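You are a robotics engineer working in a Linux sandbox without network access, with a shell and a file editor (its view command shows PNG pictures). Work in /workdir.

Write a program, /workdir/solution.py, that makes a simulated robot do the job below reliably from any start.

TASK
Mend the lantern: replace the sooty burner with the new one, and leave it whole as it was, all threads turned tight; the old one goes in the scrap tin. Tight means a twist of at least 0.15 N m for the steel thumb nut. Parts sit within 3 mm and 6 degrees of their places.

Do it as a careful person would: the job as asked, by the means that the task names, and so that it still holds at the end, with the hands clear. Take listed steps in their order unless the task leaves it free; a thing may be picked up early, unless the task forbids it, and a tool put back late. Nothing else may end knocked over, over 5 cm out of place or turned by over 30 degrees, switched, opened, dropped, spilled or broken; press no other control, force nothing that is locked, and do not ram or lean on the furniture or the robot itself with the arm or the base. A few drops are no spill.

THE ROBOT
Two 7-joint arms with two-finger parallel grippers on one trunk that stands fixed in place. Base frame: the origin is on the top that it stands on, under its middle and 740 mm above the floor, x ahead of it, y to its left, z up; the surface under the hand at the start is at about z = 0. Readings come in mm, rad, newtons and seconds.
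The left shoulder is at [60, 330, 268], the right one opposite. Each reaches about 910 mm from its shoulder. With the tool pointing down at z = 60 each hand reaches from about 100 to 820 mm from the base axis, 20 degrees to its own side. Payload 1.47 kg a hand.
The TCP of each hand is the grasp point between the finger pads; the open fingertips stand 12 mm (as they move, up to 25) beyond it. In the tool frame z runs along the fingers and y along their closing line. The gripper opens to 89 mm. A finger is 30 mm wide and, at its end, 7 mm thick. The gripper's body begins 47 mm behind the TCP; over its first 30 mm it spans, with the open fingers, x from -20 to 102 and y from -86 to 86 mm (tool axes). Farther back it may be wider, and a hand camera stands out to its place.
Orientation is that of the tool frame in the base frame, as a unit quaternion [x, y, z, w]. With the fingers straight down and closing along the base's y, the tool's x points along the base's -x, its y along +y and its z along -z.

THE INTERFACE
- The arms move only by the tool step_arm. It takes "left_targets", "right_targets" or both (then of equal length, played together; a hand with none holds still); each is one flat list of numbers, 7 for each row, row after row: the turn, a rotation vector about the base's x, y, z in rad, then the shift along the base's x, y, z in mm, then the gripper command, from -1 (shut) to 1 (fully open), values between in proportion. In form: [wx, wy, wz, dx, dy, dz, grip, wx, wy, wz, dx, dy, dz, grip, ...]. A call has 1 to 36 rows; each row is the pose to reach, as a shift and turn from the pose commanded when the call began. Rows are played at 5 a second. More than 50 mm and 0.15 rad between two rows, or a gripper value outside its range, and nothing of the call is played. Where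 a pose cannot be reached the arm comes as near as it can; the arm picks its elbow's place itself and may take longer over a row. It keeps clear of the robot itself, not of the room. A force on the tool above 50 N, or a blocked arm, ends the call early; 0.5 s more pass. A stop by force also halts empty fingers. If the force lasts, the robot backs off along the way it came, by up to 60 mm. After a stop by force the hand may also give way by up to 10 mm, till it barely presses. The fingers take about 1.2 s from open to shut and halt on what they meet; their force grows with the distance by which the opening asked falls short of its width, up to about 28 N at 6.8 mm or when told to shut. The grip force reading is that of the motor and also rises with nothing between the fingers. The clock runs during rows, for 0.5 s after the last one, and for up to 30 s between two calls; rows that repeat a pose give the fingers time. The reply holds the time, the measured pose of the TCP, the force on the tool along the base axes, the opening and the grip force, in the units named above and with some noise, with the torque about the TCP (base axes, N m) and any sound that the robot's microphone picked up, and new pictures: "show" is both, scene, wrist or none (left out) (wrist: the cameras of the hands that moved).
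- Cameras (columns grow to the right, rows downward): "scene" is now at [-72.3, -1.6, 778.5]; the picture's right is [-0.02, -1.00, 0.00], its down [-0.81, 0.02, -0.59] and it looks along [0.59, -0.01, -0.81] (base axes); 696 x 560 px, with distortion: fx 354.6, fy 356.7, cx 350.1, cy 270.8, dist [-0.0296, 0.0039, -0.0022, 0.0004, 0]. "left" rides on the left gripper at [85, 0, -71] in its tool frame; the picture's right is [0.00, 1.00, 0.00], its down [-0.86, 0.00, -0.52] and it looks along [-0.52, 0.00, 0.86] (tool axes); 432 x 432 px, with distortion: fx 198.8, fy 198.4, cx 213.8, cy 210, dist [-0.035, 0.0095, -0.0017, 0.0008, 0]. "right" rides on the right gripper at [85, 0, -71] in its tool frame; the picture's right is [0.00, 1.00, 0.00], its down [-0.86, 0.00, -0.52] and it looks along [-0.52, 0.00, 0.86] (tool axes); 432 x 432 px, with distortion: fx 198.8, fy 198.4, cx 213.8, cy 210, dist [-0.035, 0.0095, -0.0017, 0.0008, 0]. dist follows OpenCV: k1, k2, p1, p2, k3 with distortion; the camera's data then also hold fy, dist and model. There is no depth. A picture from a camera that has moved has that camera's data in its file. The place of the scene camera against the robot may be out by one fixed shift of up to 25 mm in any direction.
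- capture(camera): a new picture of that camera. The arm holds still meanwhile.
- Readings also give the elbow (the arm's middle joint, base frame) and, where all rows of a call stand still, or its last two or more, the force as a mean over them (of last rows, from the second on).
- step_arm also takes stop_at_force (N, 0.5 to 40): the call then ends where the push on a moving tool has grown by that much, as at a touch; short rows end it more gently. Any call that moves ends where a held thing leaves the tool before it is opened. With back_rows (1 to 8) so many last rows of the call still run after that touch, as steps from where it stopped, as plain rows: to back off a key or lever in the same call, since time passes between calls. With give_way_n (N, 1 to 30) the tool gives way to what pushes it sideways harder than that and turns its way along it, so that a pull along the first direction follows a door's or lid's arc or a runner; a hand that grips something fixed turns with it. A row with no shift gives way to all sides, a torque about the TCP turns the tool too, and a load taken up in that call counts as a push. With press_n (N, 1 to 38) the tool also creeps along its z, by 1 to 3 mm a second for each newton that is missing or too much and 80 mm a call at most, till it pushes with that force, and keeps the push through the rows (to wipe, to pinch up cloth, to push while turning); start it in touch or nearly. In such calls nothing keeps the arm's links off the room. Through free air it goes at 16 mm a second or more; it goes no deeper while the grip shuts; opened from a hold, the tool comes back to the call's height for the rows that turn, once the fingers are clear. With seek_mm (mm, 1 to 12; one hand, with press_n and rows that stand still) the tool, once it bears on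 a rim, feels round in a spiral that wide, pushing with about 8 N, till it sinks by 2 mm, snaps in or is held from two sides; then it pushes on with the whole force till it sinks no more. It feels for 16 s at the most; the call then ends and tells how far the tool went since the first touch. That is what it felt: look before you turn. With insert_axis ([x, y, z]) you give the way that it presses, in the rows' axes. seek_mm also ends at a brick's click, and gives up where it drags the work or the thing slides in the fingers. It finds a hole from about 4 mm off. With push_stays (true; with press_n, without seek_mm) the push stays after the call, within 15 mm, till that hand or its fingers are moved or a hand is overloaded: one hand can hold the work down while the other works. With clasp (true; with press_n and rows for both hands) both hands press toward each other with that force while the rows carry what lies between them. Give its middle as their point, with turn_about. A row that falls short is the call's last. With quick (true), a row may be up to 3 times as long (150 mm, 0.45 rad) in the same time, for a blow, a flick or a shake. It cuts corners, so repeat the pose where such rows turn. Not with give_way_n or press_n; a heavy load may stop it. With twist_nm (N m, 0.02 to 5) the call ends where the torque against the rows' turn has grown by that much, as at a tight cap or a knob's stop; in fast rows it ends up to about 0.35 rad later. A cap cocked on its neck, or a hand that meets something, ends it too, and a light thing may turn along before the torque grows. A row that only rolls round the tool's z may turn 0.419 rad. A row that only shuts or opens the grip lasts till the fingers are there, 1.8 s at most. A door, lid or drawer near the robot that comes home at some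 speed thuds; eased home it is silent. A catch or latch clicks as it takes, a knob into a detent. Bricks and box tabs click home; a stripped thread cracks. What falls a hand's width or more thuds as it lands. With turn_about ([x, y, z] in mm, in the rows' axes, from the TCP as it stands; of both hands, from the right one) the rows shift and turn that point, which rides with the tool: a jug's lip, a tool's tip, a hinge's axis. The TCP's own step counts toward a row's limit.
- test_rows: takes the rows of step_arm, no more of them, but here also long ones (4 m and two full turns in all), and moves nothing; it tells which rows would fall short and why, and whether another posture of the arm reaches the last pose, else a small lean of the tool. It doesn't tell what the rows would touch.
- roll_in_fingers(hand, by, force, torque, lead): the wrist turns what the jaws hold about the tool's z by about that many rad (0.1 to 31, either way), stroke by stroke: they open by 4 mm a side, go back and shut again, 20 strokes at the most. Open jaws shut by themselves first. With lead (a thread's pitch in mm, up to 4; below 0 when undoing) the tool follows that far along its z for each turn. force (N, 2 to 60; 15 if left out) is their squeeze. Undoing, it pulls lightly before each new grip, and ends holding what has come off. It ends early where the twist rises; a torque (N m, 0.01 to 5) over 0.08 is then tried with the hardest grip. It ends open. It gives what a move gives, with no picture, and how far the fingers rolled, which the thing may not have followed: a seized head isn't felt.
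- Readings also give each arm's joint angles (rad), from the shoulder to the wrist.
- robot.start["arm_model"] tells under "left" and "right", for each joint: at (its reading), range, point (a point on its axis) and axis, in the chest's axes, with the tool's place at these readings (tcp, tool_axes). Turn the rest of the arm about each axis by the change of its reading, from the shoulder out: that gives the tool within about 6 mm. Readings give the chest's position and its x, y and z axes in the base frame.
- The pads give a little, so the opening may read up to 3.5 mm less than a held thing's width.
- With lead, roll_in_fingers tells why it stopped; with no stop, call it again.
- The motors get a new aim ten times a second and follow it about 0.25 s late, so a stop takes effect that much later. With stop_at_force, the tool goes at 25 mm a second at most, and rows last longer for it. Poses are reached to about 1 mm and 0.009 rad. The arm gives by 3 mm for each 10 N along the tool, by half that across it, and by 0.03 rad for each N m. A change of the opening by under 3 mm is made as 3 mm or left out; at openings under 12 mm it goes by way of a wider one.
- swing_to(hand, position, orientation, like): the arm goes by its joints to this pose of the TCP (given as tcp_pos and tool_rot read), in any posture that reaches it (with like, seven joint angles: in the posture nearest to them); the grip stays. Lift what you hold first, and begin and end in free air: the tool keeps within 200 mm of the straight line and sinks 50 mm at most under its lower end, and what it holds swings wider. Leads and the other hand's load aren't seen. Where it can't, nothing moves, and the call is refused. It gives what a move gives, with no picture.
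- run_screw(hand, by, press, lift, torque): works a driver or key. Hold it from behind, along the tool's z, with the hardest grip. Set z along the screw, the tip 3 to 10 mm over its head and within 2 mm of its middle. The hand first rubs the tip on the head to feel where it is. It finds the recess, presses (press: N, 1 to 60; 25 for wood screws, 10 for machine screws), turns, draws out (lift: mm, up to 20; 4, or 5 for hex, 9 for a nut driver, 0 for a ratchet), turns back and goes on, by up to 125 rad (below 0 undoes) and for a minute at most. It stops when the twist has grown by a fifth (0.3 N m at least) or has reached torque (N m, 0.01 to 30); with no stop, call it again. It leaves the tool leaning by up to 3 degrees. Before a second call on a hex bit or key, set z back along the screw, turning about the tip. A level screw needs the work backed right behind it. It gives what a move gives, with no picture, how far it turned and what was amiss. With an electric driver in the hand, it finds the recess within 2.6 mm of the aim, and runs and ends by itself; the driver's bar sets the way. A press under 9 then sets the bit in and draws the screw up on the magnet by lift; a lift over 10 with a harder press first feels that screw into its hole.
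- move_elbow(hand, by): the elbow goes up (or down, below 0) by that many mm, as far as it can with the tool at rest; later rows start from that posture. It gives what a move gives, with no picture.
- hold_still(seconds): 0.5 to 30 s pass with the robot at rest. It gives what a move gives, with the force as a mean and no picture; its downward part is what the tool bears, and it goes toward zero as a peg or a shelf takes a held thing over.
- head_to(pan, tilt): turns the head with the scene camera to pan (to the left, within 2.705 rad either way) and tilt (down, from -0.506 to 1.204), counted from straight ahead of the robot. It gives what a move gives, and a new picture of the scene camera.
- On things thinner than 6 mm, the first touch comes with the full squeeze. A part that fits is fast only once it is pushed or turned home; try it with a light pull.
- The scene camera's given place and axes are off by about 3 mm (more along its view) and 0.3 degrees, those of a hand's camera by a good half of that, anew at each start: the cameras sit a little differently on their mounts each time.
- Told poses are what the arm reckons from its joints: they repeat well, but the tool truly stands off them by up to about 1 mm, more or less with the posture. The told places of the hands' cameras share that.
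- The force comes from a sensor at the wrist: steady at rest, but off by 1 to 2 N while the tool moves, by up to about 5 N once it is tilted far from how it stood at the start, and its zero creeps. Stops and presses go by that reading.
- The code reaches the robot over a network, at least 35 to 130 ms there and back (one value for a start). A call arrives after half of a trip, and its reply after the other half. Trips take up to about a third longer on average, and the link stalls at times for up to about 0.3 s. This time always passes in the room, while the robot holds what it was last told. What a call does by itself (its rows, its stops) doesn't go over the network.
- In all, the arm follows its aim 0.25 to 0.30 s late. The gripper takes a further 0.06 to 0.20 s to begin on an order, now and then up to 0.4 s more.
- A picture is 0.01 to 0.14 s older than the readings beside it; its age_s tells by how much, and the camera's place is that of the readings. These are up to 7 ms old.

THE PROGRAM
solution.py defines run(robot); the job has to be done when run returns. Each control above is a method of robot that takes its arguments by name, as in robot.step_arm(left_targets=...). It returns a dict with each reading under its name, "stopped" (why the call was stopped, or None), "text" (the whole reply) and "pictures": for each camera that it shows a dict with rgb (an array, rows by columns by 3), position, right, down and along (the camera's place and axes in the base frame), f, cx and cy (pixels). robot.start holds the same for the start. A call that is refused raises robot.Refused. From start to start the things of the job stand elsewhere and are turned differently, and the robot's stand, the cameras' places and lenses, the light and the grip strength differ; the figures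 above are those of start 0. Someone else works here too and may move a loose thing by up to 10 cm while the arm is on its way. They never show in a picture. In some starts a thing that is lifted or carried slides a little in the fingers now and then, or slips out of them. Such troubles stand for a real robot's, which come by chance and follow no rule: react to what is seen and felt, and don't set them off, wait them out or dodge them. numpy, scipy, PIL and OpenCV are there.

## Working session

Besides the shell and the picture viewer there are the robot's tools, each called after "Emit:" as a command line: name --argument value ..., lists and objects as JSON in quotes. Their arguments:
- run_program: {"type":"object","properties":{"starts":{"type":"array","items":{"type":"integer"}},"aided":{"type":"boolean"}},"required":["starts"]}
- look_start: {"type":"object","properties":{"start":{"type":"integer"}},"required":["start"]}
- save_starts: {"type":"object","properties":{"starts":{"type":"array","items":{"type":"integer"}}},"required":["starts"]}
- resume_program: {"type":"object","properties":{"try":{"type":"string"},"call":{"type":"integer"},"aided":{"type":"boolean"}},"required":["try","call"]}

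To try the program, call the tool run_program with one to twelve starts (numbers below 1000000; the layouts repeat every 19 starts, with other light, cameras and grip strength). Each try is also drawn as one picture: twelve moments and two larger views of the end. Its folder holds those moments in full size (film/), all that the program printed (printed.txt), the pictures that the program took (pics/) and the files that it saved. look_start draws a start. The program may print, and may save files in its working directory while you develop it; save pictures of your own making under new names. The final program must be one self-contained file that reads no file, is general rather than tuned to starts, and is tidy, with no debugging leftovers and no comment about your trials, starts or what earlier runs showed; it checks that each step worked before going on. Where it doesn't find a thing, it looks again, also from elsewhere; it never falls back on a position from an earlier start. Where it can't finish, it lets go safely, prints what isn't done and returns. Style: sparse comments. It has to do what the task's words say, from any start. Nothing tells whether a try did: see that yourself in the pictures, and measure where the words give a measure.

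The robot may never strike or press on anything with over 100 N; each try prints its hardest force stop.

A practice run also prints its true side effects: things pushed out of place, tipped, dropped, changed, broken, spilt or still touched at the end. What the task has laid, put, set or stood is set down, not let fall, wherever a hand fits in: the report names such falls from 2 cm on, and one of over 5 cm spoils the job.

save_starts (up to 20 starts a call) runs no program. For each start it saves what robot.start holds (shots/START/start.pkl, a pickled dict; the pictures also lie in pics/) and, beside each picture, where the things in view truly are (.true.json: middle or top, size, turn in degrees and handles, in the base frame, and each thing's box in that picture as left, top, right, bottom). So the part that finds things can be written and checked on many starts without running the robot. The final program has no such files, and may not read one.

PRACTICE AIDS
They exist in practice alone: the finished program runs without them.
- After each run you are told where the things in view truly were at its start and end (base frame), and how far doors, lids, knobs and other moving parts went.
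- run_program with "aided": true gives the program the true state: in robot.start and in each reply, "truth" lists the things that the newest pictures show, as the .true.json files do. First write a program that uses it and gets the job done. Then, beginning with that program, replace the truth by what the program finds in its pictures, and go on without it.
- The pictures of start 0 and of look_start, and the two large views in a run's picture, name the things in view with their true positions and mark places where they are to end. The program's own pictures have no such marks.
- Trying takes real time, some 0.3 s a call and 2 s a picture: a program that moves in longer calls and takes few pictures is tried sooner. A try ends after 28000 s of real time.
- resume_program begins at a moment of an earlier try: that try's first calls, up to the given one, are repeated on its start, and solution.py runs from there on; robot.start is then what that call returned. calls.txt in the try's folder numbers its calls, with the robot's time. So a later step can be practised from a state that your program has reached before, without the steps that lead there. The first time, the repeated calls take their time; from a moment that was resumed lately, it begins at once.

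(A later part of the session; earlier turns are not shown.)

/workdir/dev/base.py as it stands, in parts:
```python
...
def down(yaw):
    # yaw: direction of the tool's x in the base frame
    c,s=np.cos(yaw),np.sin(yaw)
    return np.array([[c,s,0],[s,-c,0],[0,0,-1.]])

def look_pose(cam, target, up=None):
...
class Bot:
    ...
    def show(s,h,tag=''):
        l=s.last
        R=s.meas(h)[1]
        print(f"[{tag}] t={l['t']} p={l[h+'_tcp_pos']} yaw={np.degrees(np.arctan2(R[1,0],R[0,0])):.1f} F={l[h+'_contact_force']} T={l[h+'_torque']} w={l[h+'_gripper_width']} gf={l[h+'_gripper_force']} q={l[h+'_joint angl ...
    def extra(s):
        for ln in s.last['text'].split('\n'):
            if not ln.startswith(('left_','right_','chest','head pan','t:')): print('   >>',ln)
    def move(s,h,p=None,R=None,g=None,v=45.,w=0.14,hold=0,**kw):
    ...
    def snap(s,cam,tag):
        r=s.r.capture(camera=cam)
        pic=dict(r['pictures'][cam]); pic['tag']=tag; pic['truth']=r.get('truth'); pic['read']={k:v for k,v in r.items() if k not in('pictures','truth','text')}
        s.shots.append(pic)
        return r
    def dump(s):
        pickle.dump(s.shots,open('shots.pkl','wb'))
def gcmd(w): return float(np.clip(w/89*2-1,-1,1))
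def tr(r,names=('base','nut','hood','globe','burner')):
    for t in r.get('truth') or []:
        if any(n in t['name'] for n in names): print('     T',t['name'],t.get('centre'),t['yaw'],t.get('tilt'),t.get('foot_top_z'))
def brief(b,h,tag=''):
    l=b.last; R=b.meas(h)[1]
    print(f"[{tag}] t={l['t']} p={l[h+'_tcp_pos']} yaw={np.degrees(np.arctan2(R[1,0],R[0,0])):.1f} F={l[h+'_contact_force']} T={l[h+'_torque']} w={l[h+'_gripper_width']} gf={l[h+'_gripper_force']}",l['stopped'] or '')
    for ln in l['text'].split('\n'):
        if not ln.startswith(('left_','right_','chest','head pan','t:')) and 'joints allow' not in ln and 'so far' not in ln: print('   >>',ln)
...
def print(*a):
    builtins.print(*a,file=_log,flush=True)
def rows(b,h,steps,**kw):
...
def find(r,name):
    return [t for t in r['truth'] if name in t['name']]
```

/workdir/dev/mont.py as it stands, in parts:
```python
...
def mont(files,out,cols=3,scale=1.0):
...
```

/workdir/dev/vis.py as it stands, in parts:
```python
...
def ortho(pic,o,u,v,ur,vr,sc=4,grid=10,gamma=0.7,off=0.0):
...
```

```bash
cd /workdir; cat > dev/e9.py <<'E'
def undo(b,h,N,yaw):
    z=186.
    D=lambda a: down(yaw+np.radians(a))
    op=gcmd(28)
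    b.move(h,N+[0,0,245],D(0),g=gcmd(34),hold=2); b.snap(h,'above nut')
    b.move(h,N+[0,0,205],D(-22.5),hold=2); b.snap(h,'near nut')
    b.move(h,N+[0,0,z],v=15,hold=1,stop_at_force=5); brief(b,h)
    b.move(h,g=-1); brief(b,h,'shut')
    b.move(h,R=D(-5),w=0.05); brief(b,h,'crack')
    b.move(h,R=D(45),w=0.4)
    for k in range(10):
        st=[]
        for j in range(3):
            st+=[(N+[0,0,z],D(45),op)]+[(N+[0,0,z],D(a),op) for a in (22.5,0,-22.5,-45)]+[(N+[0,0,z],D(-45),-1)]
            st+=[(N+[0,0,z+(a+45)/360],D(a),-1) for a in (-22.5,0,22.5,45,45)]
            z+=0.25
        rows(b,h,st); brief(b,h,k)
        if k%3==0: tr(b.snap(h,'stroke'),('nut',))
    b.move(h,R=D(45),hold=4); print(b.last.get(h+'_mean force'))
    for dz in (1,2,4,10):
        b.move(h,N+[0,0,z+dz],v=3,hold=3); brief(b,h,'pull');  print(b.last.get(h+'_mean force'))
    b.move(h,N+[0,0,z+16],D(0),hold=1); tr(b.snap(h,'nut held low'),('nut',))
    b.move(h,N+[0,0,250],D(0),hold=1); b.snap(h,'nut held')
def put(b,h,P,z,op,tag,up=250):
    b.move(h,[*P,up]); b.move(h,[*P,z+8],hold=1); b.snap(h,tag+' over table')
    b.move(h,[*P,z-3],v=1.5,stop_at_force=2); brief(b,h,'put')
    b.move(h,g=gcmd(op)); b.snap(h,tag+' let go')
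    b.move(h,[*P,z+40],hold=1); b.snap(h,tag+' on table')
    b.move(h,[*P,up],hold=1); tr(b.snap(h,tag+' on table far'),(tag,))
def run(robot):
    b=Bot(robot)
    base=find(robot.start,'base')[0]; L=np.array(base['centre'])*[1,1,0]
    h='right'
    try:
        B=np.array([489,98,0.])+6*np.array([np.cos(np.radians(-46)),np.sin(np.radians(-46)),0])
        b.move(h,[400,-250,300],down(1.5)); b.move(h,R=down(0))
        b.move('left',B+[0,0,300],down(-1.5))
        for yaw,z in ((-90,200),(-90,100),(-90,60),(-150,60),(-30,60),(30,60),(90,60)):
            b.move('left',B+[0,0,z],down(np.radians(yaw)),hold=2); b.snap('left','new burner')
        for cam in ([0,130,110],[0,150,75]):
            p,R=look_pose(B+cam,B+[0,0,-15],(0,0,1)); p[2]=max(p[2],30)
            b.move('left',p,R,hold=2); brief(b,'left'); b.snap('left','new burner side')
        b.move('left',[450,200,200],down(1.5)); b.move('left',[450,300,300],down(0))
        for i,P in enumerate([(380,-260),(440,-260)]):
            b.move(h,L+[0,0,260],down(0),hold=1); r=b.snap(h,'over')
            N=sorted([np.array(t['centre'])*[1,1,0] for t in find(r,'nut') if t['centre'][2]>100],key=lambda p:p[0])[0]
            undo(b,h,N,np.radians(find(r,'base')[0]['yaw']+180))
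            put(b,h,P,30,36,'nut')
        b.move(h,L+[0,0,260],down(0),hold=1); r=b.snap(h,'no nuts'); tr(r)
        base=find(r,'base')[0]; L=np.array(base['centre'])*[1,1,0]; yaw=np.radians(base['yaw']+180)
        b.move(h,L+[0,0,250],down(yaw+1.57),g=gcmd(20),hold=1); b.snap(h,'no nuts')
        b.move(h,L+[0,0,250],down(yaw))
        b.move(h,L+[0,0,216],hold=4); print(b.last.get(h+'_mean force'))
        b.move(h,g=-1); brief(b,h,'ring'); b.snap(h,'hood gripped')
        b.move(h,L+[0,0,246],v=4,hold=4); brief(b,h,'hood up'); print(b.last.get(h+'_mean force')); tr(b.snap(h,'hood held'))
        put(b,h,(560,-280),72,20,'hood')
        for a in (0,45,90):
            b.move(h,L+[0,0,220],down(yaw+np.radians(a)),g=1,hold=2); b.snap(h,'no hood')
    finally:
        b.dump()
E
cat dev/base.py dev/e9.py > solution.py
```

```text
(no output)
```

Emit:
run_program --starts '[17]' --aided true

```text
start 17: the program ran to its end; ended at 341 s after 135 calls; force stops 0; side effects: none; picture: runs/010_start17/film.png
truly, at the start (base frame, mm): lantern base middle [506.0, -82.0, 84.0], turned 179.0 degrees; new burner middle [489.0, 98.0, 21.0], turned -136.0 degrees; lantern globe middle [506.0, -82.0, 100.0], turned 179.0 degrees; lantern hood middle [506.0, -82.0, 178.0], turned 179.0 degrees; steel thumb nut middle [558.0, -83.0, 163.0], turned 179.0 degrees; steel thumb nut middle [454.0, -81.0, 163.0], turned 179.0 degrees; sooty burner middle [506.0, -75.0, 57.0], turned 179.0 degrees; lan scrap top [300.0, 37.0, 4.0], turned -158.0 degrees; scrap tin middle [300.0, 37.0, 14.0], turned -158.0 degrees
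truly, at the end (base frame, mm): lantern base middle [506.0, -82.0, 84.0], turned -180.0 degrees; new burner middle [489.0, 98.0, 21.0], turned -136.0 degrees; lantern globe middle [507.0, -82.0, 100.0], turned -180.0 degrees; lantern hood middle [561.0, -280.0, 34.0], turned 180.0 degrees; steel thumb nut middle [441.0, -260.0, 8.0], turned 23.0 degrees; steel thumb nut middle [380.0, -260.0, 8.0], turned 22.0 degrees; sooty burner middle [506.0, -75.0, 57.0], turned -180.0 degrees; lan scrap top [300.0, 37.0, 4.0], turned -158.0 degrees; scrap tin middle [300.0, 37.0, 14.0], turned -158.0 degrees; lantern leaflet middle [894.0, -155.0, 133.0], turned -170.0 degrees
```

```bash
cd /workdir; cat runs/010*/log.txt | cut -c1-150
```

```text
[] t=29.6 p=[493.2, 157.3, 35.6] yaw=-167.0 F=[0.5, 0.0, -1.2] T=[-0.12, 0.1, -0.06] w=88.8 gf=0.0 
   >> left hand out of reach, approached as far as the arm can: row 19 (row 19: joint 7 at its end (1 is at the shoulder); short by 2.0 mm and 0.087 r
[] t=31.0 p=[494.8, 160.2, 43.6] yaw=175.4 F=[-6.5, 5.3, 20.1] T=[1.75, -0.47, 0.62] w=88.8 gf=0.1 
[] t=40.3 p=[453.4, -80.4, 186.2] yaw=-23.5 F=[-0.1, -0.1, 0.0] T=[0.01, -0.01, 0.01] w=34.0 gf=0.1 
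[shut] t=41.7 p=[453.4, -80.4, 186.3] yaw=-23.5 F=[-0.1, -0.1, 0.2] T=[-0.02, 0.01, 0.01] w=22.1 gf=27.9 
[crack] t=43.6 p=[453.9, -81.1, 186.4] yaw=-6.0 F=[-0.2, 0.1, 0.1] T=[-0.02, -0.03, -0.03] w=22.1 gf=27.9 
[0] t=55.6 p=[454.2, -80.3, 186.7] yaw=44.2 F=[0.1, 0.1, 0.3] T=[-0.02, -0.01, 0.03] w=22.1 gf=28.3 
     T steel thumb nut [558.0, -82.0, 163.0] 179.0 0 [156.0, 171.0]
     T steel thumb nut [454.0, -80.0, 164.0] 157.0 0 [157.0, 172.0]
[1] t=66.0 p=[454.2, -80.6, 187.2] yaw=44.0 F=[-0.6, -0.2, 0.4] T=[-0.01, -0.04, 0.02] w=22.1 gf=28.3 
[2] t=76.2 p=[454.0, -80.9, 188.3] yaw=44.0 F=[-0.5, -0.1, -0.2] T=[-0.01, -0.05, 0.02] w=22.1 gf=28.3 
[3] t=87.0 p=[454.1, -80.6, 188.8] yaw=44.0 F=[-0.2, 0.4, -0.1] T=[-0.04, 0.03, 0.02] w=22.1 gf=28.3 
     T steel thumb nut [558.0, -82.0, 163.0] 179.0 0 [156.0, 171.0]
     T steel thumb nut [454.0, -81.0, 167.0] -113.0 0 [159.0, 174.0]
[4] t=97.2 p=[454.1, -80.5, 189.9] yaw=44.3 F=[-0.1, 0.0, 0.2] T=[-0.01, -0.04, 0.02] w=22.1 gf=28.2 
[5] t=108.2 p=[454.2, -80.6, 190.4] yaw=43.9 F=[0.1, 0.2, 0.1] T=[-0.02, -0.05, 0.02] w=22.1 gf=27.4 
[6] t=118.8 p=[453.9, -81.1, 191.9] yaw=44.2 F=[-0.5, -1.1, -0.1] T=[-0.01, -0.04, 0.01] w=22.4 gf=28.3 
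     T steel thumb nut [558.0, -82.0, 163.0] 180.0 0 [156.0, 171.0]
     T steel thumb nut [454.0, -81.0, 169.0] -23.0 0 [161.0, 176.0]
[7] t=129.8 p=[454.3, -80.2, 192.8] yaw=44.0 F=[-0.2, 0.4, 0.0] T=[0.02, 0.0, -0.01] w=22.4 gf=28.3 
[8] t=140.8 p=[453.9, -80.6, 192.9] yaw=44.0 F=[-0.4, -0.2, -0.3] T=[0.02, -0.01, 0.0] w=22.1 gf=27.9 
[9] t=151.9 p=[454.1, -80.5, 193.7] yaw=44.0 F=[-0.8, 1.6, 0.0] T=[0.1, -0.05, 0.0] w=22.1 gf=27.9 
     T steel thumb nut [558.0, -81.0, 163.0] 179.0 0 [156.0, 171.0]
     T steel thumb nut [454.0, -81.0, 170.0] 67.0 0 [162.0, 177.0]
[-1.06, 2.27, -0.23]
[pull] t=155.0 p=[453.8, -80.7, 194.9] yaw=43.9 F=[-0.5, 0.4, 0.0] T=[0.05, -0.02, 0.0] w=22.1 gf=28.5 
[-0.55, 0.79, -0.31]
[pull] t=156.4 p=[453.9, -80.7, 195.9] yaw=43.9 F=[-0.6, -0.2, -0.6] T=[0.04, -0.09, 0.0] w=22.1 gf=27.3 
[-0.41, -0.22, -0.44]
[pull] t=157.7 p=[454.1, -80.7, 197.5] yaw=43.9 F=[-0.2, -0.2, -0.3] T=[0.02, -0.04, 0.0] w=22.1 gf=28.0 
[-0.22, -0.22, -0.42]
[pull] t=159.3 p=[454.2, -80.9, 204.5] yaw=43.9 F=[0.1, -0.2, -0.5] T=[0.02, 0.01, 0.0] w=22.1 gf=27.7 
[-0.15, -0.03, -0.48]
     T steel thumb nut [558.0, -81.0, 163.0] 180.0 0 [156.0, 171.0]
     T steel thumb nut [454.0, -81.0, 186.0] 22.0 0 [178.0, 194.0]
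[put] t=169.2 p=[380.4, -259.8, 31.7] yaw=-0.9 F=[-0.7, -0.1, -0.2] T=[0.01, -0.12, 0.0] w=22.1 gf=28.1 stopped in row 7 (right hand): the force on th
   >> stopped in row 7 (right hand): the force on the tool changed by as much as was asked; the commanded pose now lies on the row's line, as far alon
     T steel thumb nut [558.0, -81.0, 163.0] 180.0 0 [156.0, 171.0]
     T steel thumb nut [380.0, -260.0, 8.0] 22.0 0 [0.0, 15.0]
[] t=179.6 p=[557.9, -81.2, 186.0] yaw=-22.4 F=[-0.4, -0.2, -0.2] T=[0.03, -0.06, 0.0] w=35.6 gf=0.0 
[shut] t=181.0 p=[557.9, -81.3, 186.1] yaw=-22.4 F=[-0.6, -0.5, 0.1] T=[0.01, -0.06, 0.01] w=22.1 gf=28.4 
[crack] t=183.0 p=[557.8, -81.2, 186.2] yaw=-4.8 F=[-0.4, -0.1, 0.1] T=[-0.03, -0.02, -0.03] w=22.1 gf=27.6 
[0] t=194.4 p=[558.0, -80.9, 186.6] yaw=45.1 F=[-0.6, -0.5, 0.1] T=[0.05, -0.05, 0.03] w=22.1 gf=27.7 
     T steel thumb nut [558.0, -81.0, 164.0] 158.0 0 [157.0, 172.0]
     T steel thumb nut [380.0, -260.0, 8.0] 22.0 0 [0.0, 15.0]
[1] t=204.8 p=[558.3, -81.1, 188.4] yaw=45.2 F=[-1.1, -0.9, 2.3] T=[0.04, -0.02, -0.02] w=22.4 gf=28.0 
[2] t=215.0 p=[558.3, -81.4, 188.5] yaw=45.2 F=[-0.3, -0.1, -0.4] T=[-0.01, -0.07, 0.0] w=22.4 gf=28.1 
[3] t=225.8 p=[558.4, -81.4, 189.5] yaw=45.0 F=[-0.6, -0.7, -0.2] T=[0.02, -0.11, 0.03] w=22.4 gf=27.7 
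     T steel thumb nut [559.0, -81.0, 167.0] -112.0 0 [159.0, 174.0]
     T steel thumb nut [380.0, -260.0, 8.0] 22.0 0 [0.0, 15.0]
[4] t=236.2 p=[558.3, -81.5, 189.7] yaw=45.0 F=[-0.3, -1.0, -0.2] T=[0.03, -0.07, 0.03] w=22.4 gf=28.0 
[5] t=247.6 p=[558.1, -81.4, 190.2] yaw=44.9 F=[0.0, 0.2, -0.4] T=[0.04, -0.11, 0.03] w=22.4 gf=27.1 
[6] t=258.4 p=[558.1, -81.3, 193.1] yaw=45.1 F=[-0.4, -1.9, 0.0] T=[0.02, -0.06, 0.02] w=22.4 gf=28.6 
     T steel thumb nut [559.0, -81.0, 169.0] -22.0 0 [161.0, 176.0]
     T steel thumb nut [380.0, -260.0, 8.0] 22.0 0 [0.0, 15.0]
[7] t=270.2 p=[557.9, -81.1, 193.6] yaw=44.8 F=[-0.4, -0.4, 1.4] T=[0.04, -0.06, 0.01] w=22.4 gf=27.7 
[8] t=280.5 p=[558.1, -81.3, 192.8] yaw=45.1 F=[-0.4, -0.4, -0.6] T=[0.06, -0.06, 0.02] w=22.1 gf=28.0 
[9] t=290.9 p=[557.8, -81.2, 193.7] yaw=45.0 F=[-0.4, -0.7, -0.7] T=[0.02, -0.09, 0.02] w=22.1 gf=27.9 
     T steel thumb nut [558.0, -81.0, 169.0] 68.0 0 [162.0, 177.0]
     T steel thumb nut [380.0, -260.0, 8.0] 22.0 0 [0.0, 15.0]
[-0.24, -0.45, -0.57]
[pull] t=294.1 p=[557.8, -81.3, 194.5] yaw=45.0 F=[-0.4, -0.5, -1.0] T=[0.04, -0.08, 0.01] w=22.1 gf=28.5 
[-0.26, -0.3, -1.03]
[pull] t=295.5 p=[557.7, -81.1, 195.5] yaw=45.0 F=[0.1, -0.3, -0.9] T=[0.02, 0.0, 0.01] w=22.1 gf=27.9 
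[-0.17, -0.23, -1.09]
[pull] t=296.9 p=[557.7, -81.3, 197.9] yaw=45.0 F=[-0.3, -0.1, -1.1] T=[0.02, -0.05, 0.01] w=22.1 gf=28.4 
[-0.37, -0.01, -1.0]
[pull] t=298.5 p=[557.6, -81.3, 203.9] yaw=45.0 F=[-0.4, -0.1, -1.0] T=[0.02, -0.07, 0.01] w=22.1 gf=28.1 
[-0.4, -0.4, -1.06]
     T steel thumb nut [559.0, -81.0, 186.0] 23.0 0 [178.0, 193.0]
     T steel thumb nut [380.0, -260.0, 8.0] 22.0 0 [0.0, 15.0]
[put] t=307.3 p=[439.7, -260.1, 32.0] yaw=0.2 F=[-0.6, 0.1, -0.7] T=[-0.01, -0.07, 0.02] w=22.1 gf=27.9 stopped in row 7 (right hand): the force on th
   >> stopped in row 7 (right hand): the force on the tool changed by as much as was asked; the commanded pose now lies on the row's line, as far alon
     T steel thumb nut [441.0, -260.0, 8.0] 23.0 0 [0.0, 15.0]
     T steel thumb nut [380.0, -260.0, 8.0] 22.0 0 [0.0, 15.0]
     T lantern base [506.0, -82.0, 84.0] -180.0 0 [0.0, 167.0]
     T new burner [489.0, 98.0, 21.0] -136.0 0 [0.0, 42.0]
     T lantern globe [507.0, -82.0, 100.0] -180.0 0 [50.0, 150.0]
     T lantern hood [506.0, -81.0, 178.0] -179.0 0 [144.0, 212.0]
     T steel thumb nut [441.0, -260.0, 8.0] 23.0 0 [0.0, 15.0]
     T steel thumb nut [380.0, -260.0, 8.0] 22.0 0 [0.0, 15.0]
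     T sooty burner [506.0, -75.0, 57.0] -180.0 0 [36.0, 78.0]
[-0.24, -0.17, -0.85]
[ring] t=322.4 p=[506.0, -81.8, 215.9] yaw=-0.2 F=[-0.3, 0.3, -0.5] T=[0.01, -0.05, 0.01] w=4.0 gf=26.2 
[hood up] t=325.4 p=[506.0, -81.5, 245.9] yaw=-0.2 F=[-0.3, 0.1, -1.7] T=[-0.01, -0.06, 0.01] w=4.0 gf=25.0 
[-0.27, -0.14, -1.6]
     T lantern base [506.0, -82.0, 84.0] -180.0 0 [0.0, 167.0]
     T new burner [489.0, 98.0, 21.0] -136.0 0 [0.0, 42.0]
     T lantern globe [507.0, -82.0, 100.0] -180.0 0 [50.0, 150.0]
     T lantern hood [506.0, -82.0, 208.0] 180.0 0 [174.0, 242.0]
     T steel thumb nut [441.0, -260.0, 8.0] 23.0 0 [0.0, 15.0]
     T steel thumb nut [380.0, -260.0, 8.0] 22.0 0 [0.0, 15.0]
     T sooty burner [506.0, -75.0, 57.0] -180.0 0 [36.0, 78.0]
[put] t=330.8 p=[560.4, -279.5, 72.0] yaw=-0.2 F=[0.0, -0.2, -0.5] T=[0.03, -0.07, 0.01] w=4.0 gf=26.1 stopped in row 7 (right hand): the force on the
   >> stopped in row 7 (right hand): the force on the tool changed by as much as was asked; the commanded pose now lies on the row's line, as far alon
     T lantern hood [561.0, -280.0, 34.0] 180.0 0 [0.0, 68.0]
```

```bash
cd /workdir; cat >> dev/vis.py <<'E'
def crops(S,box=(130,310,116,316),sc=2,gamma=0.75):
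    out=[]
    for s in S:
        im=s['rgb'][box[0]:box[1],box[2]:box[3],::-1]
        im=cv2.resize(((im/255.)**gamma*255).astype(np.uint8),None,fx=sc,fy=sc,interpolation=cv2.INTER_CUBIC)
        cv2.putText(im,str(s.get('tag','')),(3,12),0,0.45,(0,255,255)); out.append(im)
    return out
E
python3 - <<'E'
import sys; sys.path.insert(0,'dev')
from vis import *; from mont import mont
S=pickle.load(open('runs/010_start17/shots.pkl','rb'))
print([(i,s['tag']) for i,s in enumerate(S)])
mont(crops([S[i] for i in (1,2,3,5,7,8,11,17,19,20,34,37,40,43,45)],box=(110,310,116,316),sc=1.6),'dev/a.png',5)
E
```

```text
[(0, 'new burner'), (1, 'new burner'), (2, 'new burner'), (3, 'new burner'), (4, 'new burner'), (5, 'new burner'), (6, 'new burner'), (7, 'new burner side'), (8, 'new burner side'), (9, 'over'), (10, 'above nut'), (11, 'near nut'), (12, 'stroke'), (13, 'stroke'), (14, 'stroke'), (15, 'stroke'), (16, 'nut held low'), (17, 'nut held'), (18, 'nut over table'), (19, 'nut let go'), (20, 'nut on table'), (21, 'nut on table far'), (22, 'over'), (23, 'above nut'), (24, 'near nut'), (25, 'stroke'), (26, 'stroke'), (27, 'stroke'), (28, 'stroke'), (29, 'nut held low'), (30, 'nut held'), (31, 'nut over table'), (32, 'nut let go'), (33, 'nut on table'), (34, 'nut on table far'), (35, 'no nuts'), (36, 'no nuts'), (37, 'hood gripped'), (38, 'hood held'), (39, 'hood over table'), (40, 'hood let go'), (41, 'hood on table'), (42, 'hood on table far'), (43, 'no hood'), (44, 'no hood'), (45, 'no hood')]
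```

View /workdir/dev/a.png

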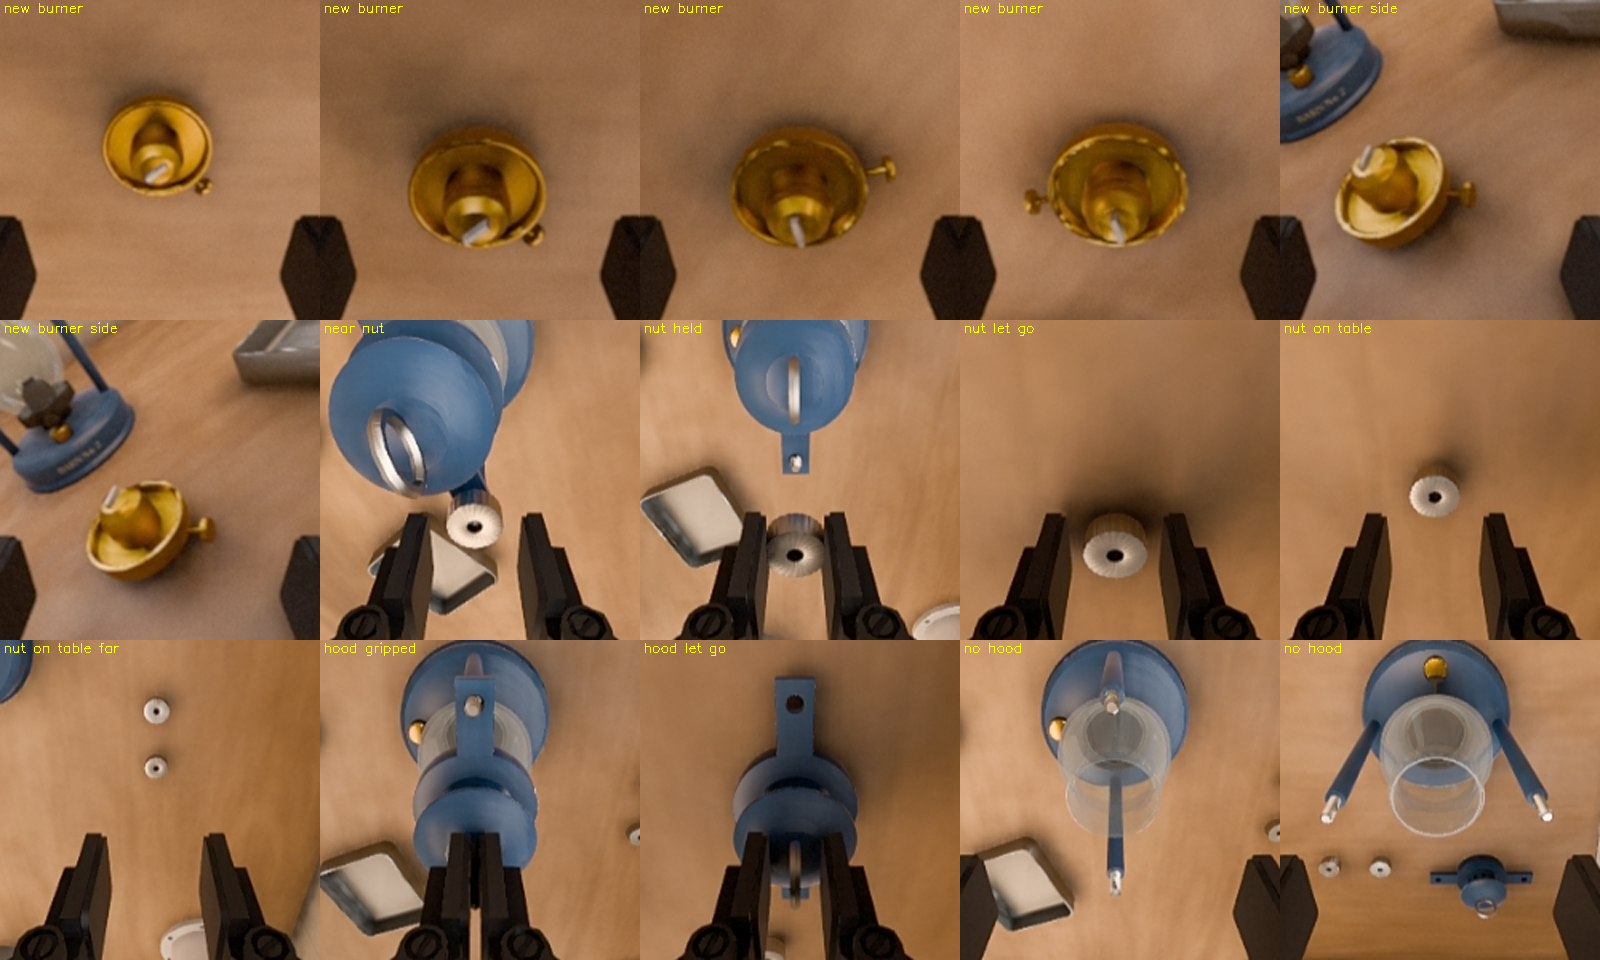

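```bash
cd /workdir; python3 - <<'E'
import sys; sys.path.insert(0,'dev')
from vis import *; from mont import mont
S=pickle.load(open('runs/010_start17/shots.pkl','rb'))
B=np.array([489,98,0.])+6*np.array([np.cos(np.radians(-46)),np.sin(np.radians(-46)),0])
ims=[]
for i in (8,5,3):
    s=S[i]; d=B-s['position']; print(s['position'],d); d[2]=0; d/=np.linalg.norm(d)
    ims.append(ortho(s,B,[d[1],-d[0],0],[0,0,1],(-50,50),(-40,70),5))
for i,z in ((5,20),(3,20),(1,20)):
    ims.append(ortho(S[i],B+[0,0,z],[1,0,0],[0,1,0],(-50,50),(-50,50),5))
mont(ims,'dev/a.png',3)
E
cat > dev/e10.py <<'E'
def put(b,h,P,z,op,tag,up=250):
    b.move(h,[*P,up]); b.move(h,[*P,z+8],hold=1); b.snap(h,tag+' over table')
    b.move(h,[*P,z-3],v=1.5,stop_at_force=2); brief(b,h,'put')
    b.move(h,g=gcmd(op)); b.snap(h,tag+' let go')
    b.move(h,[*P,z+50],hold=1); b.snap(h,tag+' on table')
    b.move(h,[*P,up],hold=1); tr(b.snap(h,tag+' on table far'),(tag,))
def run(robot):
    b=Bot(robot)
    h='right'
    try:
        L=np.array([506.2,-81.5,0]); yaw=0
        p,R=look_pose(L+[0,220,170],L+[0,0,90],(0,0,1))
        b.move('left',[450,300,300],down(1.5)); b.move('left',p,R,hold=2); b.show('left'); b.extra()
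        b.snap('left','side')
        b.move(h,L+[0,0,200],down(np.pi/2),g=gcmd(70))
        b.move(h,L+[0,0,160],v=10,hold=4,stop_at_force=3); brief(b,h); print(b.last.get(h+'_mean force'))
        b.move(h,g=-1); brief(b,h,'globe'); b.snap(h,'globe gripped'); b.snap('left','side')
        b.move(h,L+[0,0,200],v=4,hold=4); brief(b,h,'globe up'); print(b.last.get(h+'_mean force')); tr(b.snap(h,'globe held')); b.snap('left','side')
        b.move(h,L+[0,0,290],hold=2);  b.snap(h,'globe held')
        put(b,h,(380,-150),110,70,'globe',290)
        b.snap('left','side'); b.snap('scene','scene')
        for a,z in ((90,220),(45,220),(0,220),(35,220)):
            b.move(h,L+[0,0,z],down(yaw+np.radians(a)),g=gcmd(36),hold=2); b.snap(h,'no globe')
        b.move(h,L+[0,0,120],v=10,hold=2,stop_at_force=3); brief(b,h); b.snap(h,'down'); b.snap('left','side')
        b.move(h,L+[0,0,84],v=10,hold=4,stop_at_force=3); brief(b,h); b.snap(h,'down'); b.snap('left','side'); print(b.last.get(h+'_mean force'))
        b.move(h,g=-1); brief(b,h,'burner'); b.snap(h,'burner gripped')
        for dz in (1,2,4,8,14,25):
            b.move(h,L+[0,0,84+dz],v=3,hold=3); brief(b,h,'pull');  print(b.last.get(h+'_mean force'))
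        tr(b.snap(h,'burner held')); b.snap('left','side')
        b.move(h,L+[0,0,170],hold=2); b.snap('left','side')
        b.move(h,L+[0,0,230],hold=2); b.snap('left','side'); b.snap(h,'burner held')
        put(b,h,(300,37),84-36+4,36,'sooty',230)
        for a,z in ((90,220),(0,220),(35,220),(35,120),(35,84)):
            b.move(h,L+[0,0,z],down(yaw+np.radians(a)),g=gcmd(60),hold=2); b.snap(h,'no burner')
        b.move(h,L+[0,0,230],hold=2); b.snap('left','side')
    finally:
        b.dump()
E
cat dev/base.py dev/e10.py > solution.py
```

```text
[477.9 228.2 128.2] [  15.26795022 -134.5160388  -128.2       ]
[567.1 135.  130.1] [ -73.93204978  -41.3160388  -130.1       ]
[419.3  50.4 130.1] [  73.86795022   43.2839612  -130.1       ]
```

View /workdir/dev/a.png

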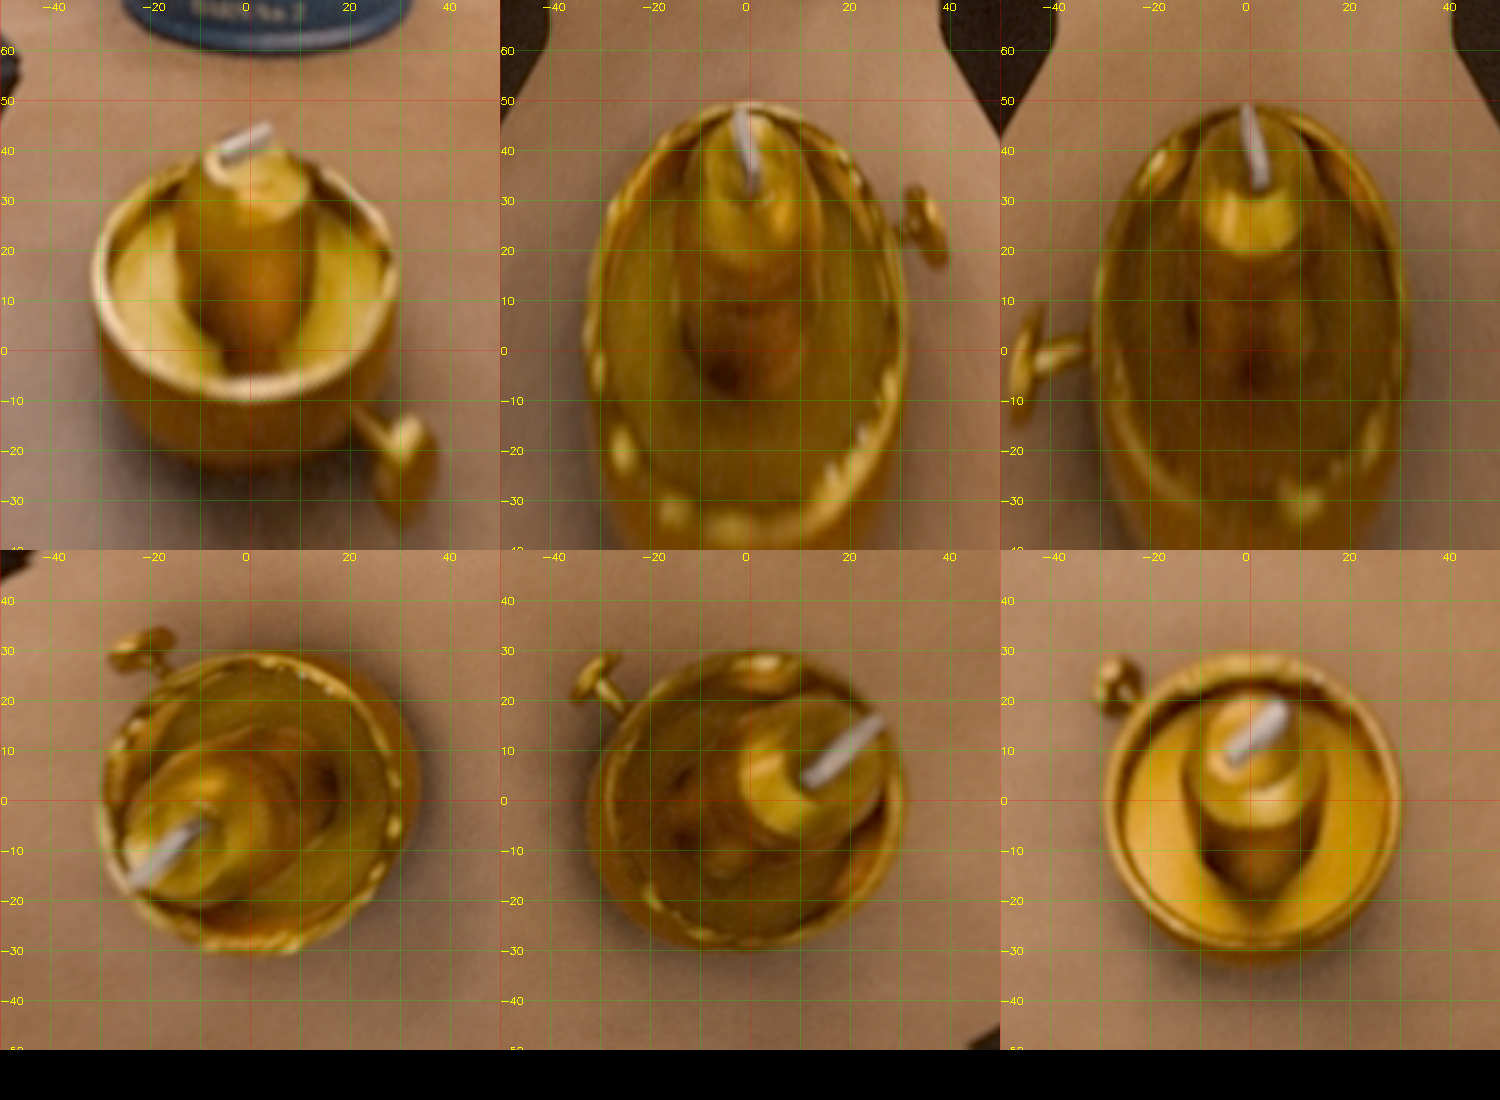

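Emit:
resume_program --try "010_start17" --call 135 --aided true

```text
start 17: the program ran to its end; ended at 422 s after 76 calls; force stops 0; side effects: lan burner old was dropped, not set down; picture: runs/011_start17/film.png
truly, at the start (base frame, mm): lantern base middle [506.0, -82.0, 84.0], turned 179.0 degrees; new burner middle [489.0, 98.0, 21.0], turned -136.0 degrees; lantern globe middle [506.0, -82.0, 100.0], turned 179.0 degrees; lantern hood middle [506.0, -82.0, 178.0], turned 179.0 degrees; steel thumb nut middle [558.0, -83.0, 163.0], turned 179.0 degrees; steel thumb nut middle [454.0, -81.0, 163.0], turned 179.0 degrees; sooty burner middle [506.0, -75.0, 57.0], turned 179.0 degrees; lan scrap top [300.0, 37.0, 4.0], turned -158.0 degrees; scrap tin middle [300.0, 37.0, 14.0], turned -158.0 degrees
truly, at the end (base frame, mm): lantern base middle [506.0, -81.0, 84.0], turned -180.0 degrees; new burner middle [489.0, 98.0, 21.0], turned -136.0 degrees; lantern globe middle [517.0, -274.0, 35.0], turned -174.0 degrees; lantern hood middle [576.0, -284.0, 34.0], turned -145.0 degrees; steel thumb nut middle [441.0, -260.0, 8.0], turned 23.0 degrees; steel thumb nut middle [380.0, -260.0, 8.0], turned 22.0 degrees; sooty burner middle [311.0, 25.0, 25.0], turned 148.0 degrees; lan scrap top [299.0, 35.0, 4.0], turned -158.0 degrees; scrap tin middle [299.0, 35.0, 14.0], turned -158.0 degrees; lantern leaflet middle [894.0, -155.0, 133.0], turned -170.0 degrees
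```

```bash
cd /workdir; cat runs/011*/log.txt | grep -v 'T steel' | cut -c1-330; python3 - <<'E'
import sys; sys.path.insert(0,'dev')
from vis import *; from mont import mont
S=pickle.load(open('runs/011_start17/shots.pkl','rb'))
print([(i,s['tag']) for i,s in enumerate(S)])
E
```

```text
[] t=350.3 p=[506.1, 52.4, 100.0] yaw=89.3 F=[0.3, -0.8, -1.6] T=[-0.21, 0.02, -0.06] w=88.8 gf=0.1 q=[0.913, 1.197, -0.904, 2.087, 2.389, 2.416, -2.538] stop=None
   >> left joints allow a turn about the tool's z of: [0.873, -5.76]
[] t=354.8 p=[506.2, -81.3, 160.7] yaw=89.9 F=[0.0, 0.2, -0.3] T=[0.01, -0.07, 0.04] w=70.0 gf=0.1 
[-0.01, 0.16, -0.09]
[globe] t=356.7 p=[506.1, -81.7, 160.2] yaw=90.3 F=[-0.1, 0.0, -0.7] T=[0.01, -0.04, 0.02] w=50.2 gf=27.8 
[globe up] t=360.2 p=[506.0, -81.6, 200.6] yaw=90.3 F=[-0.2, 0.0, -2.2] T=[-0.01, -0.03, 0.02] w=50.2 gf=27.2 
[-0.21, 0.02, -2.04]
     T lantern base [506.0, -82.0, 84.0] -180.0 0 [0.0, 167.0]
     T new burner [489.0, 98.0, 21.0] -136.0 0 [0.0, 42.0]
     T lantern globe [506.0, -81.0, 140.0] -179.0 0 [90.0, 190.0]
     T lantern hood [561.0, -280.0, 34.0] 180.0 0 [0.0, 68.0]
     T sooty burner [506.0, -75.0, 57.0] -180.0 0 [36.0, 78.0]
[put] t=366.9 p=[380.0, -149.6, 106.5] yaw=90.3 F=[-0.3, 0.5, -0.8] T=[-0.08, -0.05, 0.02] w=0.0 gf=19.6 
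     T lantern globe [517.0, -274.0, 35.0] -174.0 103 [-22.0, 91.0]
[] t=384.9 p=[506.0, -81.6, 119.9] yaw=35.0 F=[-0.2, 0.3, -0.7] T=[-0.05, -0.03, 0.03] w=36.0 gf=0.1 
[] t=387.8 p=[505.9, -80.9, 84.1] yaw=35.0 F=[-0.1, -0.2, -0.7] T=[0.01, -0.02, 0.02] w=36.0 gf=0.0 
[-0.15, -0.17, -0.76]
[burner] t=389.1 p=[505.9, -81.0, 84.1] yaw=35.0 F=[0.1, -0.1, -0.5] T=[-0.03, 0.0, 0.03] w=27.7 gf=28.1 
[pull] t=390.5 p=[506.1, -80.8, 84.9] yaw=35.0 F=[-0.3, -0.5, -0.8] T=[0.05, -0.06, 0.02] w=27.7 gf=27.8 
[-0.12, -0.29, -0.79]
[pull] t=391.9 p=[506.1, -81.0, 85.7] yaw=35.0 F=[0.1, -0.3, -0.9] T=[0.03, 0.0, 0.02] w=27.7 gf=27.5 
[-0.23, -0.19, -0.73]
[pull] t=393.3 p=[506.0, -81.2, 87.9] yaw=35.0 F=[-0.1, -0.2, -1.5] T=[0.02, -0.02, 0.02] w=27.7 gf=27.9 
[-0.21, -0.19, -1.37]
[pull] t=394.8 p=[506.1, -81.2, 91.9] yaw=35.0 F=[-0.5, 0.1, -1.4] T=[-0.02, -0.07, 0.02] w=27.7 gf=27.7 
[-0.37, -0.03, -1.2]
[pull] t=396.4 p=[506.5, -81.4, 97.9] yaw=35.0 F=[-0.3, 0.2, -1.3] T=[-0.04, -0.05, 0.02] w=27.7 gf=28.1 
[-0.33, 0.07, -1.25]
[pull] t=398.4 p=[506.3, -81.6, 108.8] yaw=35.0 F=[-0.3, 0.0, -1.0] T=[-0.01, -0.05, 0.02] w=27.7 gf=27.9 
[-0.11, 0.0, -1.33]
     T lantern base [506.0, -82.0, 84.0] -180.0 0 [0.0, 167.0]
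     T new burner [489.0, 98.0, 21.0] -136.0 0 [0.0, 42.0]
     T lantern globe [517.0, -274.0, 35.0] -174.0 103 [-22.0, 91.0]
     T lantern hood [576.0, -284.0, 34.0] -145.0 0 [0.0, 68.0]
     T sooty burner [506.0, -76.0, 82.0] -179.0 0 [61.0, 103.0]
[put] t=406.1 p=[326.7, 21.7, 183.6] yaw=35.0 F=[-0.4, 0.0, -1.2] T=[-0.01, -0.07, 0.02] w=27.1 gf=27.6 
   >> right hand out of reach, approached as far as the arm can: row 3 (row 3: the arm would meet the other arm; short by 4.0 mm and 0.0 rad)
     T sooty burner [311.0, 25.0, 25.0] 148.0 0 [4.0, 46.0]
[(0, 'side'), (1, 'globe gripped'), (2, 'side'), (3, 'globe held'), (4, 'side'), (5, 'globe held'), (6, 'globe over table'), (7, 'globe let go'), (8, 'globe on table'), (9, 'globe on table far'), (10, 'side'), (11, 'scene'), (12, 'no globe'), (13, 'no globe'), (14, 'no globe'), (15, 'no globe'), (16, 'down'), (17, 'side'), (18, 'down'), (19, 'side'), (20, 'burner gripped'), (21, 'burner held'), (22, 'side'), (23, 'side'), (24, 'side'), (25, 'burner held'), (26, 'sooty over table'), (27, 'sooty let go'), (28, 'sooty on table'), (29, 'sooty on table far'), (30, 'no burner'), (31, 'no burner'), (32, 'no burner'), (33, 'no burner'), (34, 'no burner'), (35, 'side')]
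```

```bash
cd /workdir; python3 - <<'E'
import sys; sys.path.insert(0,'dev')
from vis import *; from mont import mont
S=pickle.load(open('runs/011_start17/shots.pkl','rb'))
for i in (3,5,6,7,8,9): print(i,[ (t['centre'],t['tilt']) for t in S[i]['truth'] if 'globe' in t['name']],S[i]['position'])
L=[506.2,-81.5,0]
ims=[ortho(S[4],L,[1,0,0],[0,0,1],(-70,70),(10,210),3.2),ortho(S[23],L,[1,0,0],[0,0,1],(-70,70),(10,210),3.2),ortho(S[24],L,[1,0,0],[0,0,1],(-35,35),(150,250),6.4)]
mont(ims,'dev/a.png',3)
mont(crops([S[i] for i in (1,5,6,12,18,25,30,31,33,34)],box=(90,310,106,326),sc=1.25),'dev/b.png',5)
mont(['dev/a.png','dev/b.png'],'dev/a.png',1)
E
sed -n 140,152p runs/011*/calls.txt
```

```text
3 [([506.0, -81.0, 140.0], 0)] [505.7   3.9 271.1]
5 [([506.0, -82.0, 230.0], 0)] [506.1   3.3 360.6]
6 [([517.0, -274.0, 35.0], 103)] [379.3 -64.2 189. ]
7 [([517.0, -274.0, 35.0], 103)] [380.1 -64.3 177.6]
8 [([517.0, -274.0, 35.0], 103)] [379.5 -64.7 230.8]
9 [([517.0, -274.0, 35.0], 103)] [380.  -64.7 361.3]
140 354.8 s step_arm
141 356.7 s step_arm
142 356.8 s capture
143 356.8 s capture
144 360.2 s step_arm
145 360.2 s capture
146 360.3 s capture
147 361.7 s step_arm
148 361.7 s capture
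149 363.1 s step_arm
150 364.7 s step_arm
151 364.7 s capture
152 366.9 s step_arm
```

View /workdir/dev/a.png

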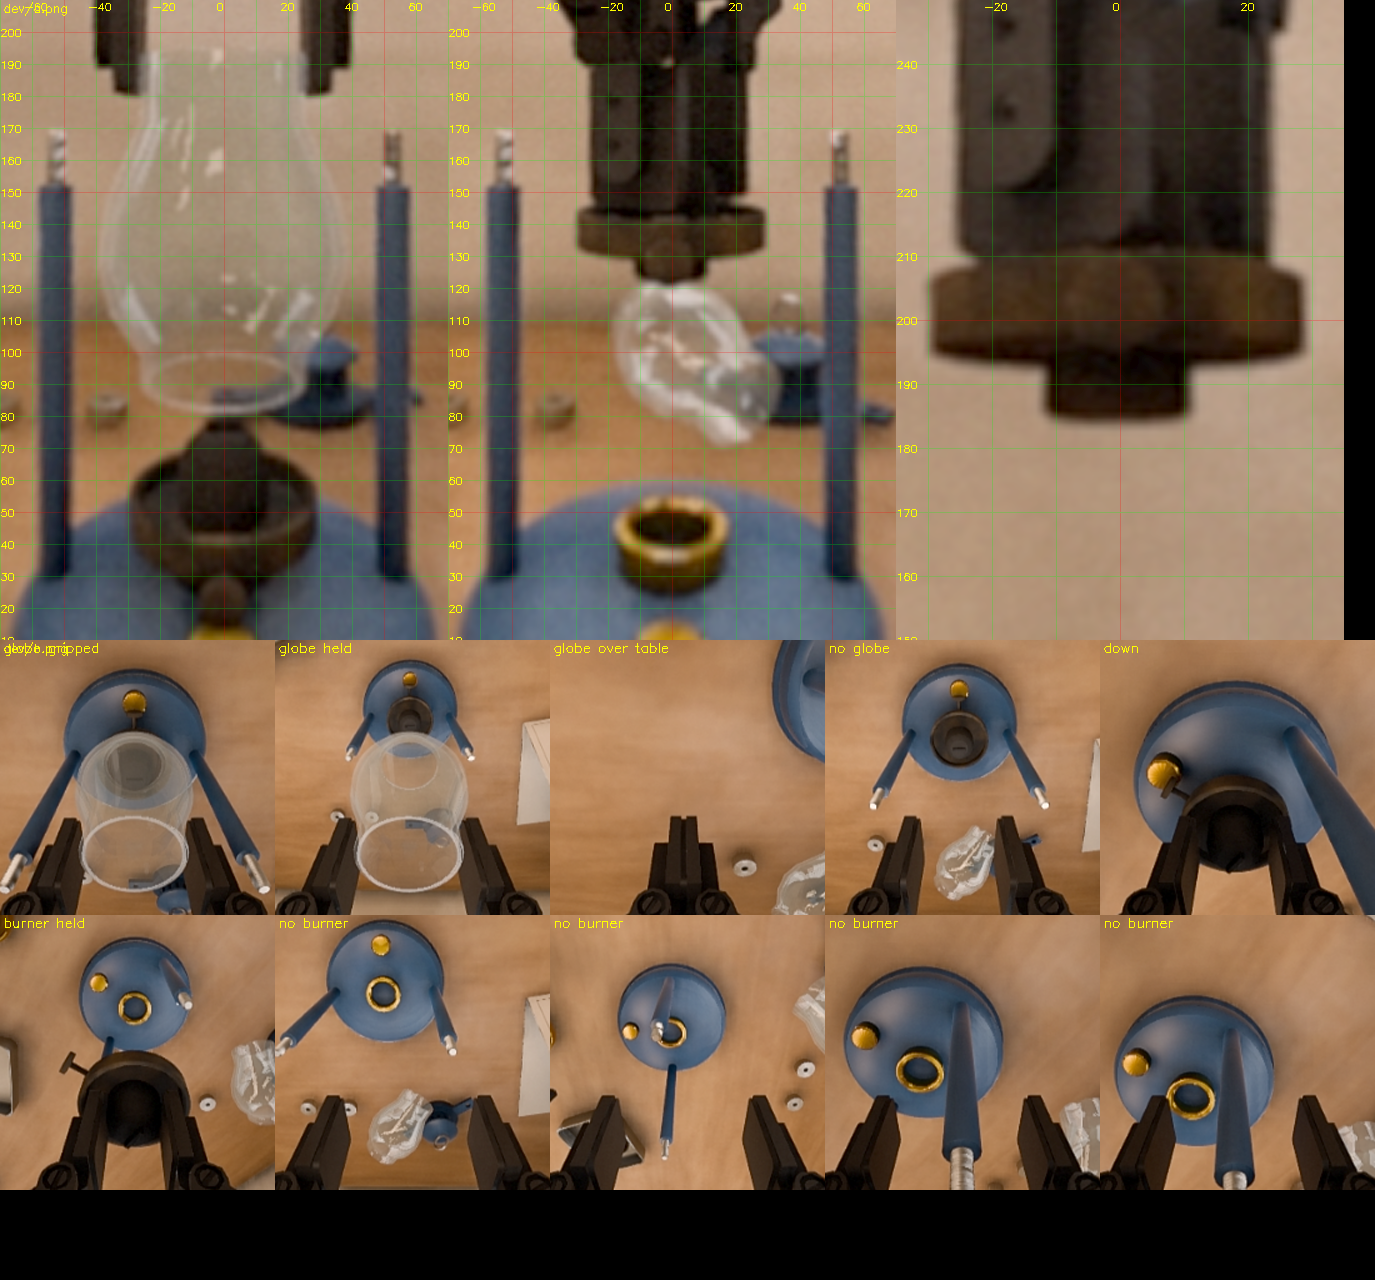

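```bash
cd /workdir; cat > dev/e11.py <<'E'
def run(robot):
    b=Bot(robot)
    h='right'
    try:
        L=np.array([506.2,-81.5,0]); yaw=0
        p,R=look_pose(L+[0,220,170],L+[0,0,90],(0,0,1))
        b.move('left',[450,300,300],down(1.5)); b.move('left',p,R,hold=2)
        b.snap('left','side')
        b.move(h,L+[0,0,200],down(np.pi/2),g=gcmd(70))
        b.move(h,L+[0,0,160],v=10,hold=4,stop_at_force=3); brief(b,h); print(b.last.get(h+'_mean force'))
        b.move(h,g=-1); brief(b,h,'globe'); b.snap(h,'globe gripped'); b.snap('left','side')
        b.move(h,L+[0,0,200],v=4,hold=4); brief(b,h,'globe up'); tr(b.snap(h,'globe held'),('globe',)); b.snap('left','side')
        b.move(h,L+[0,0,290],hold=2); brief(b,h); tr(b.snap(h,'globe held'),('globe',))
        b.move(h,[380,-150,290]); brief(b,h); tr(b.snap(h,'globe held'),('globe',))
        b.move(h,[380,-150,118],hold=1); brief(b,h); tr(b.snap(h,'globe held'),('globe',))
        b.move(h,[380,-150,107],v=1.5,stop_at_force=2); brief(b,h,'put'); tr(b.snap(h,'globe held'),('globe',))
    finally:
        b.dump()
E
cat dev/base.py dev/e11.py > solution.py
```

```text
(no output)
```

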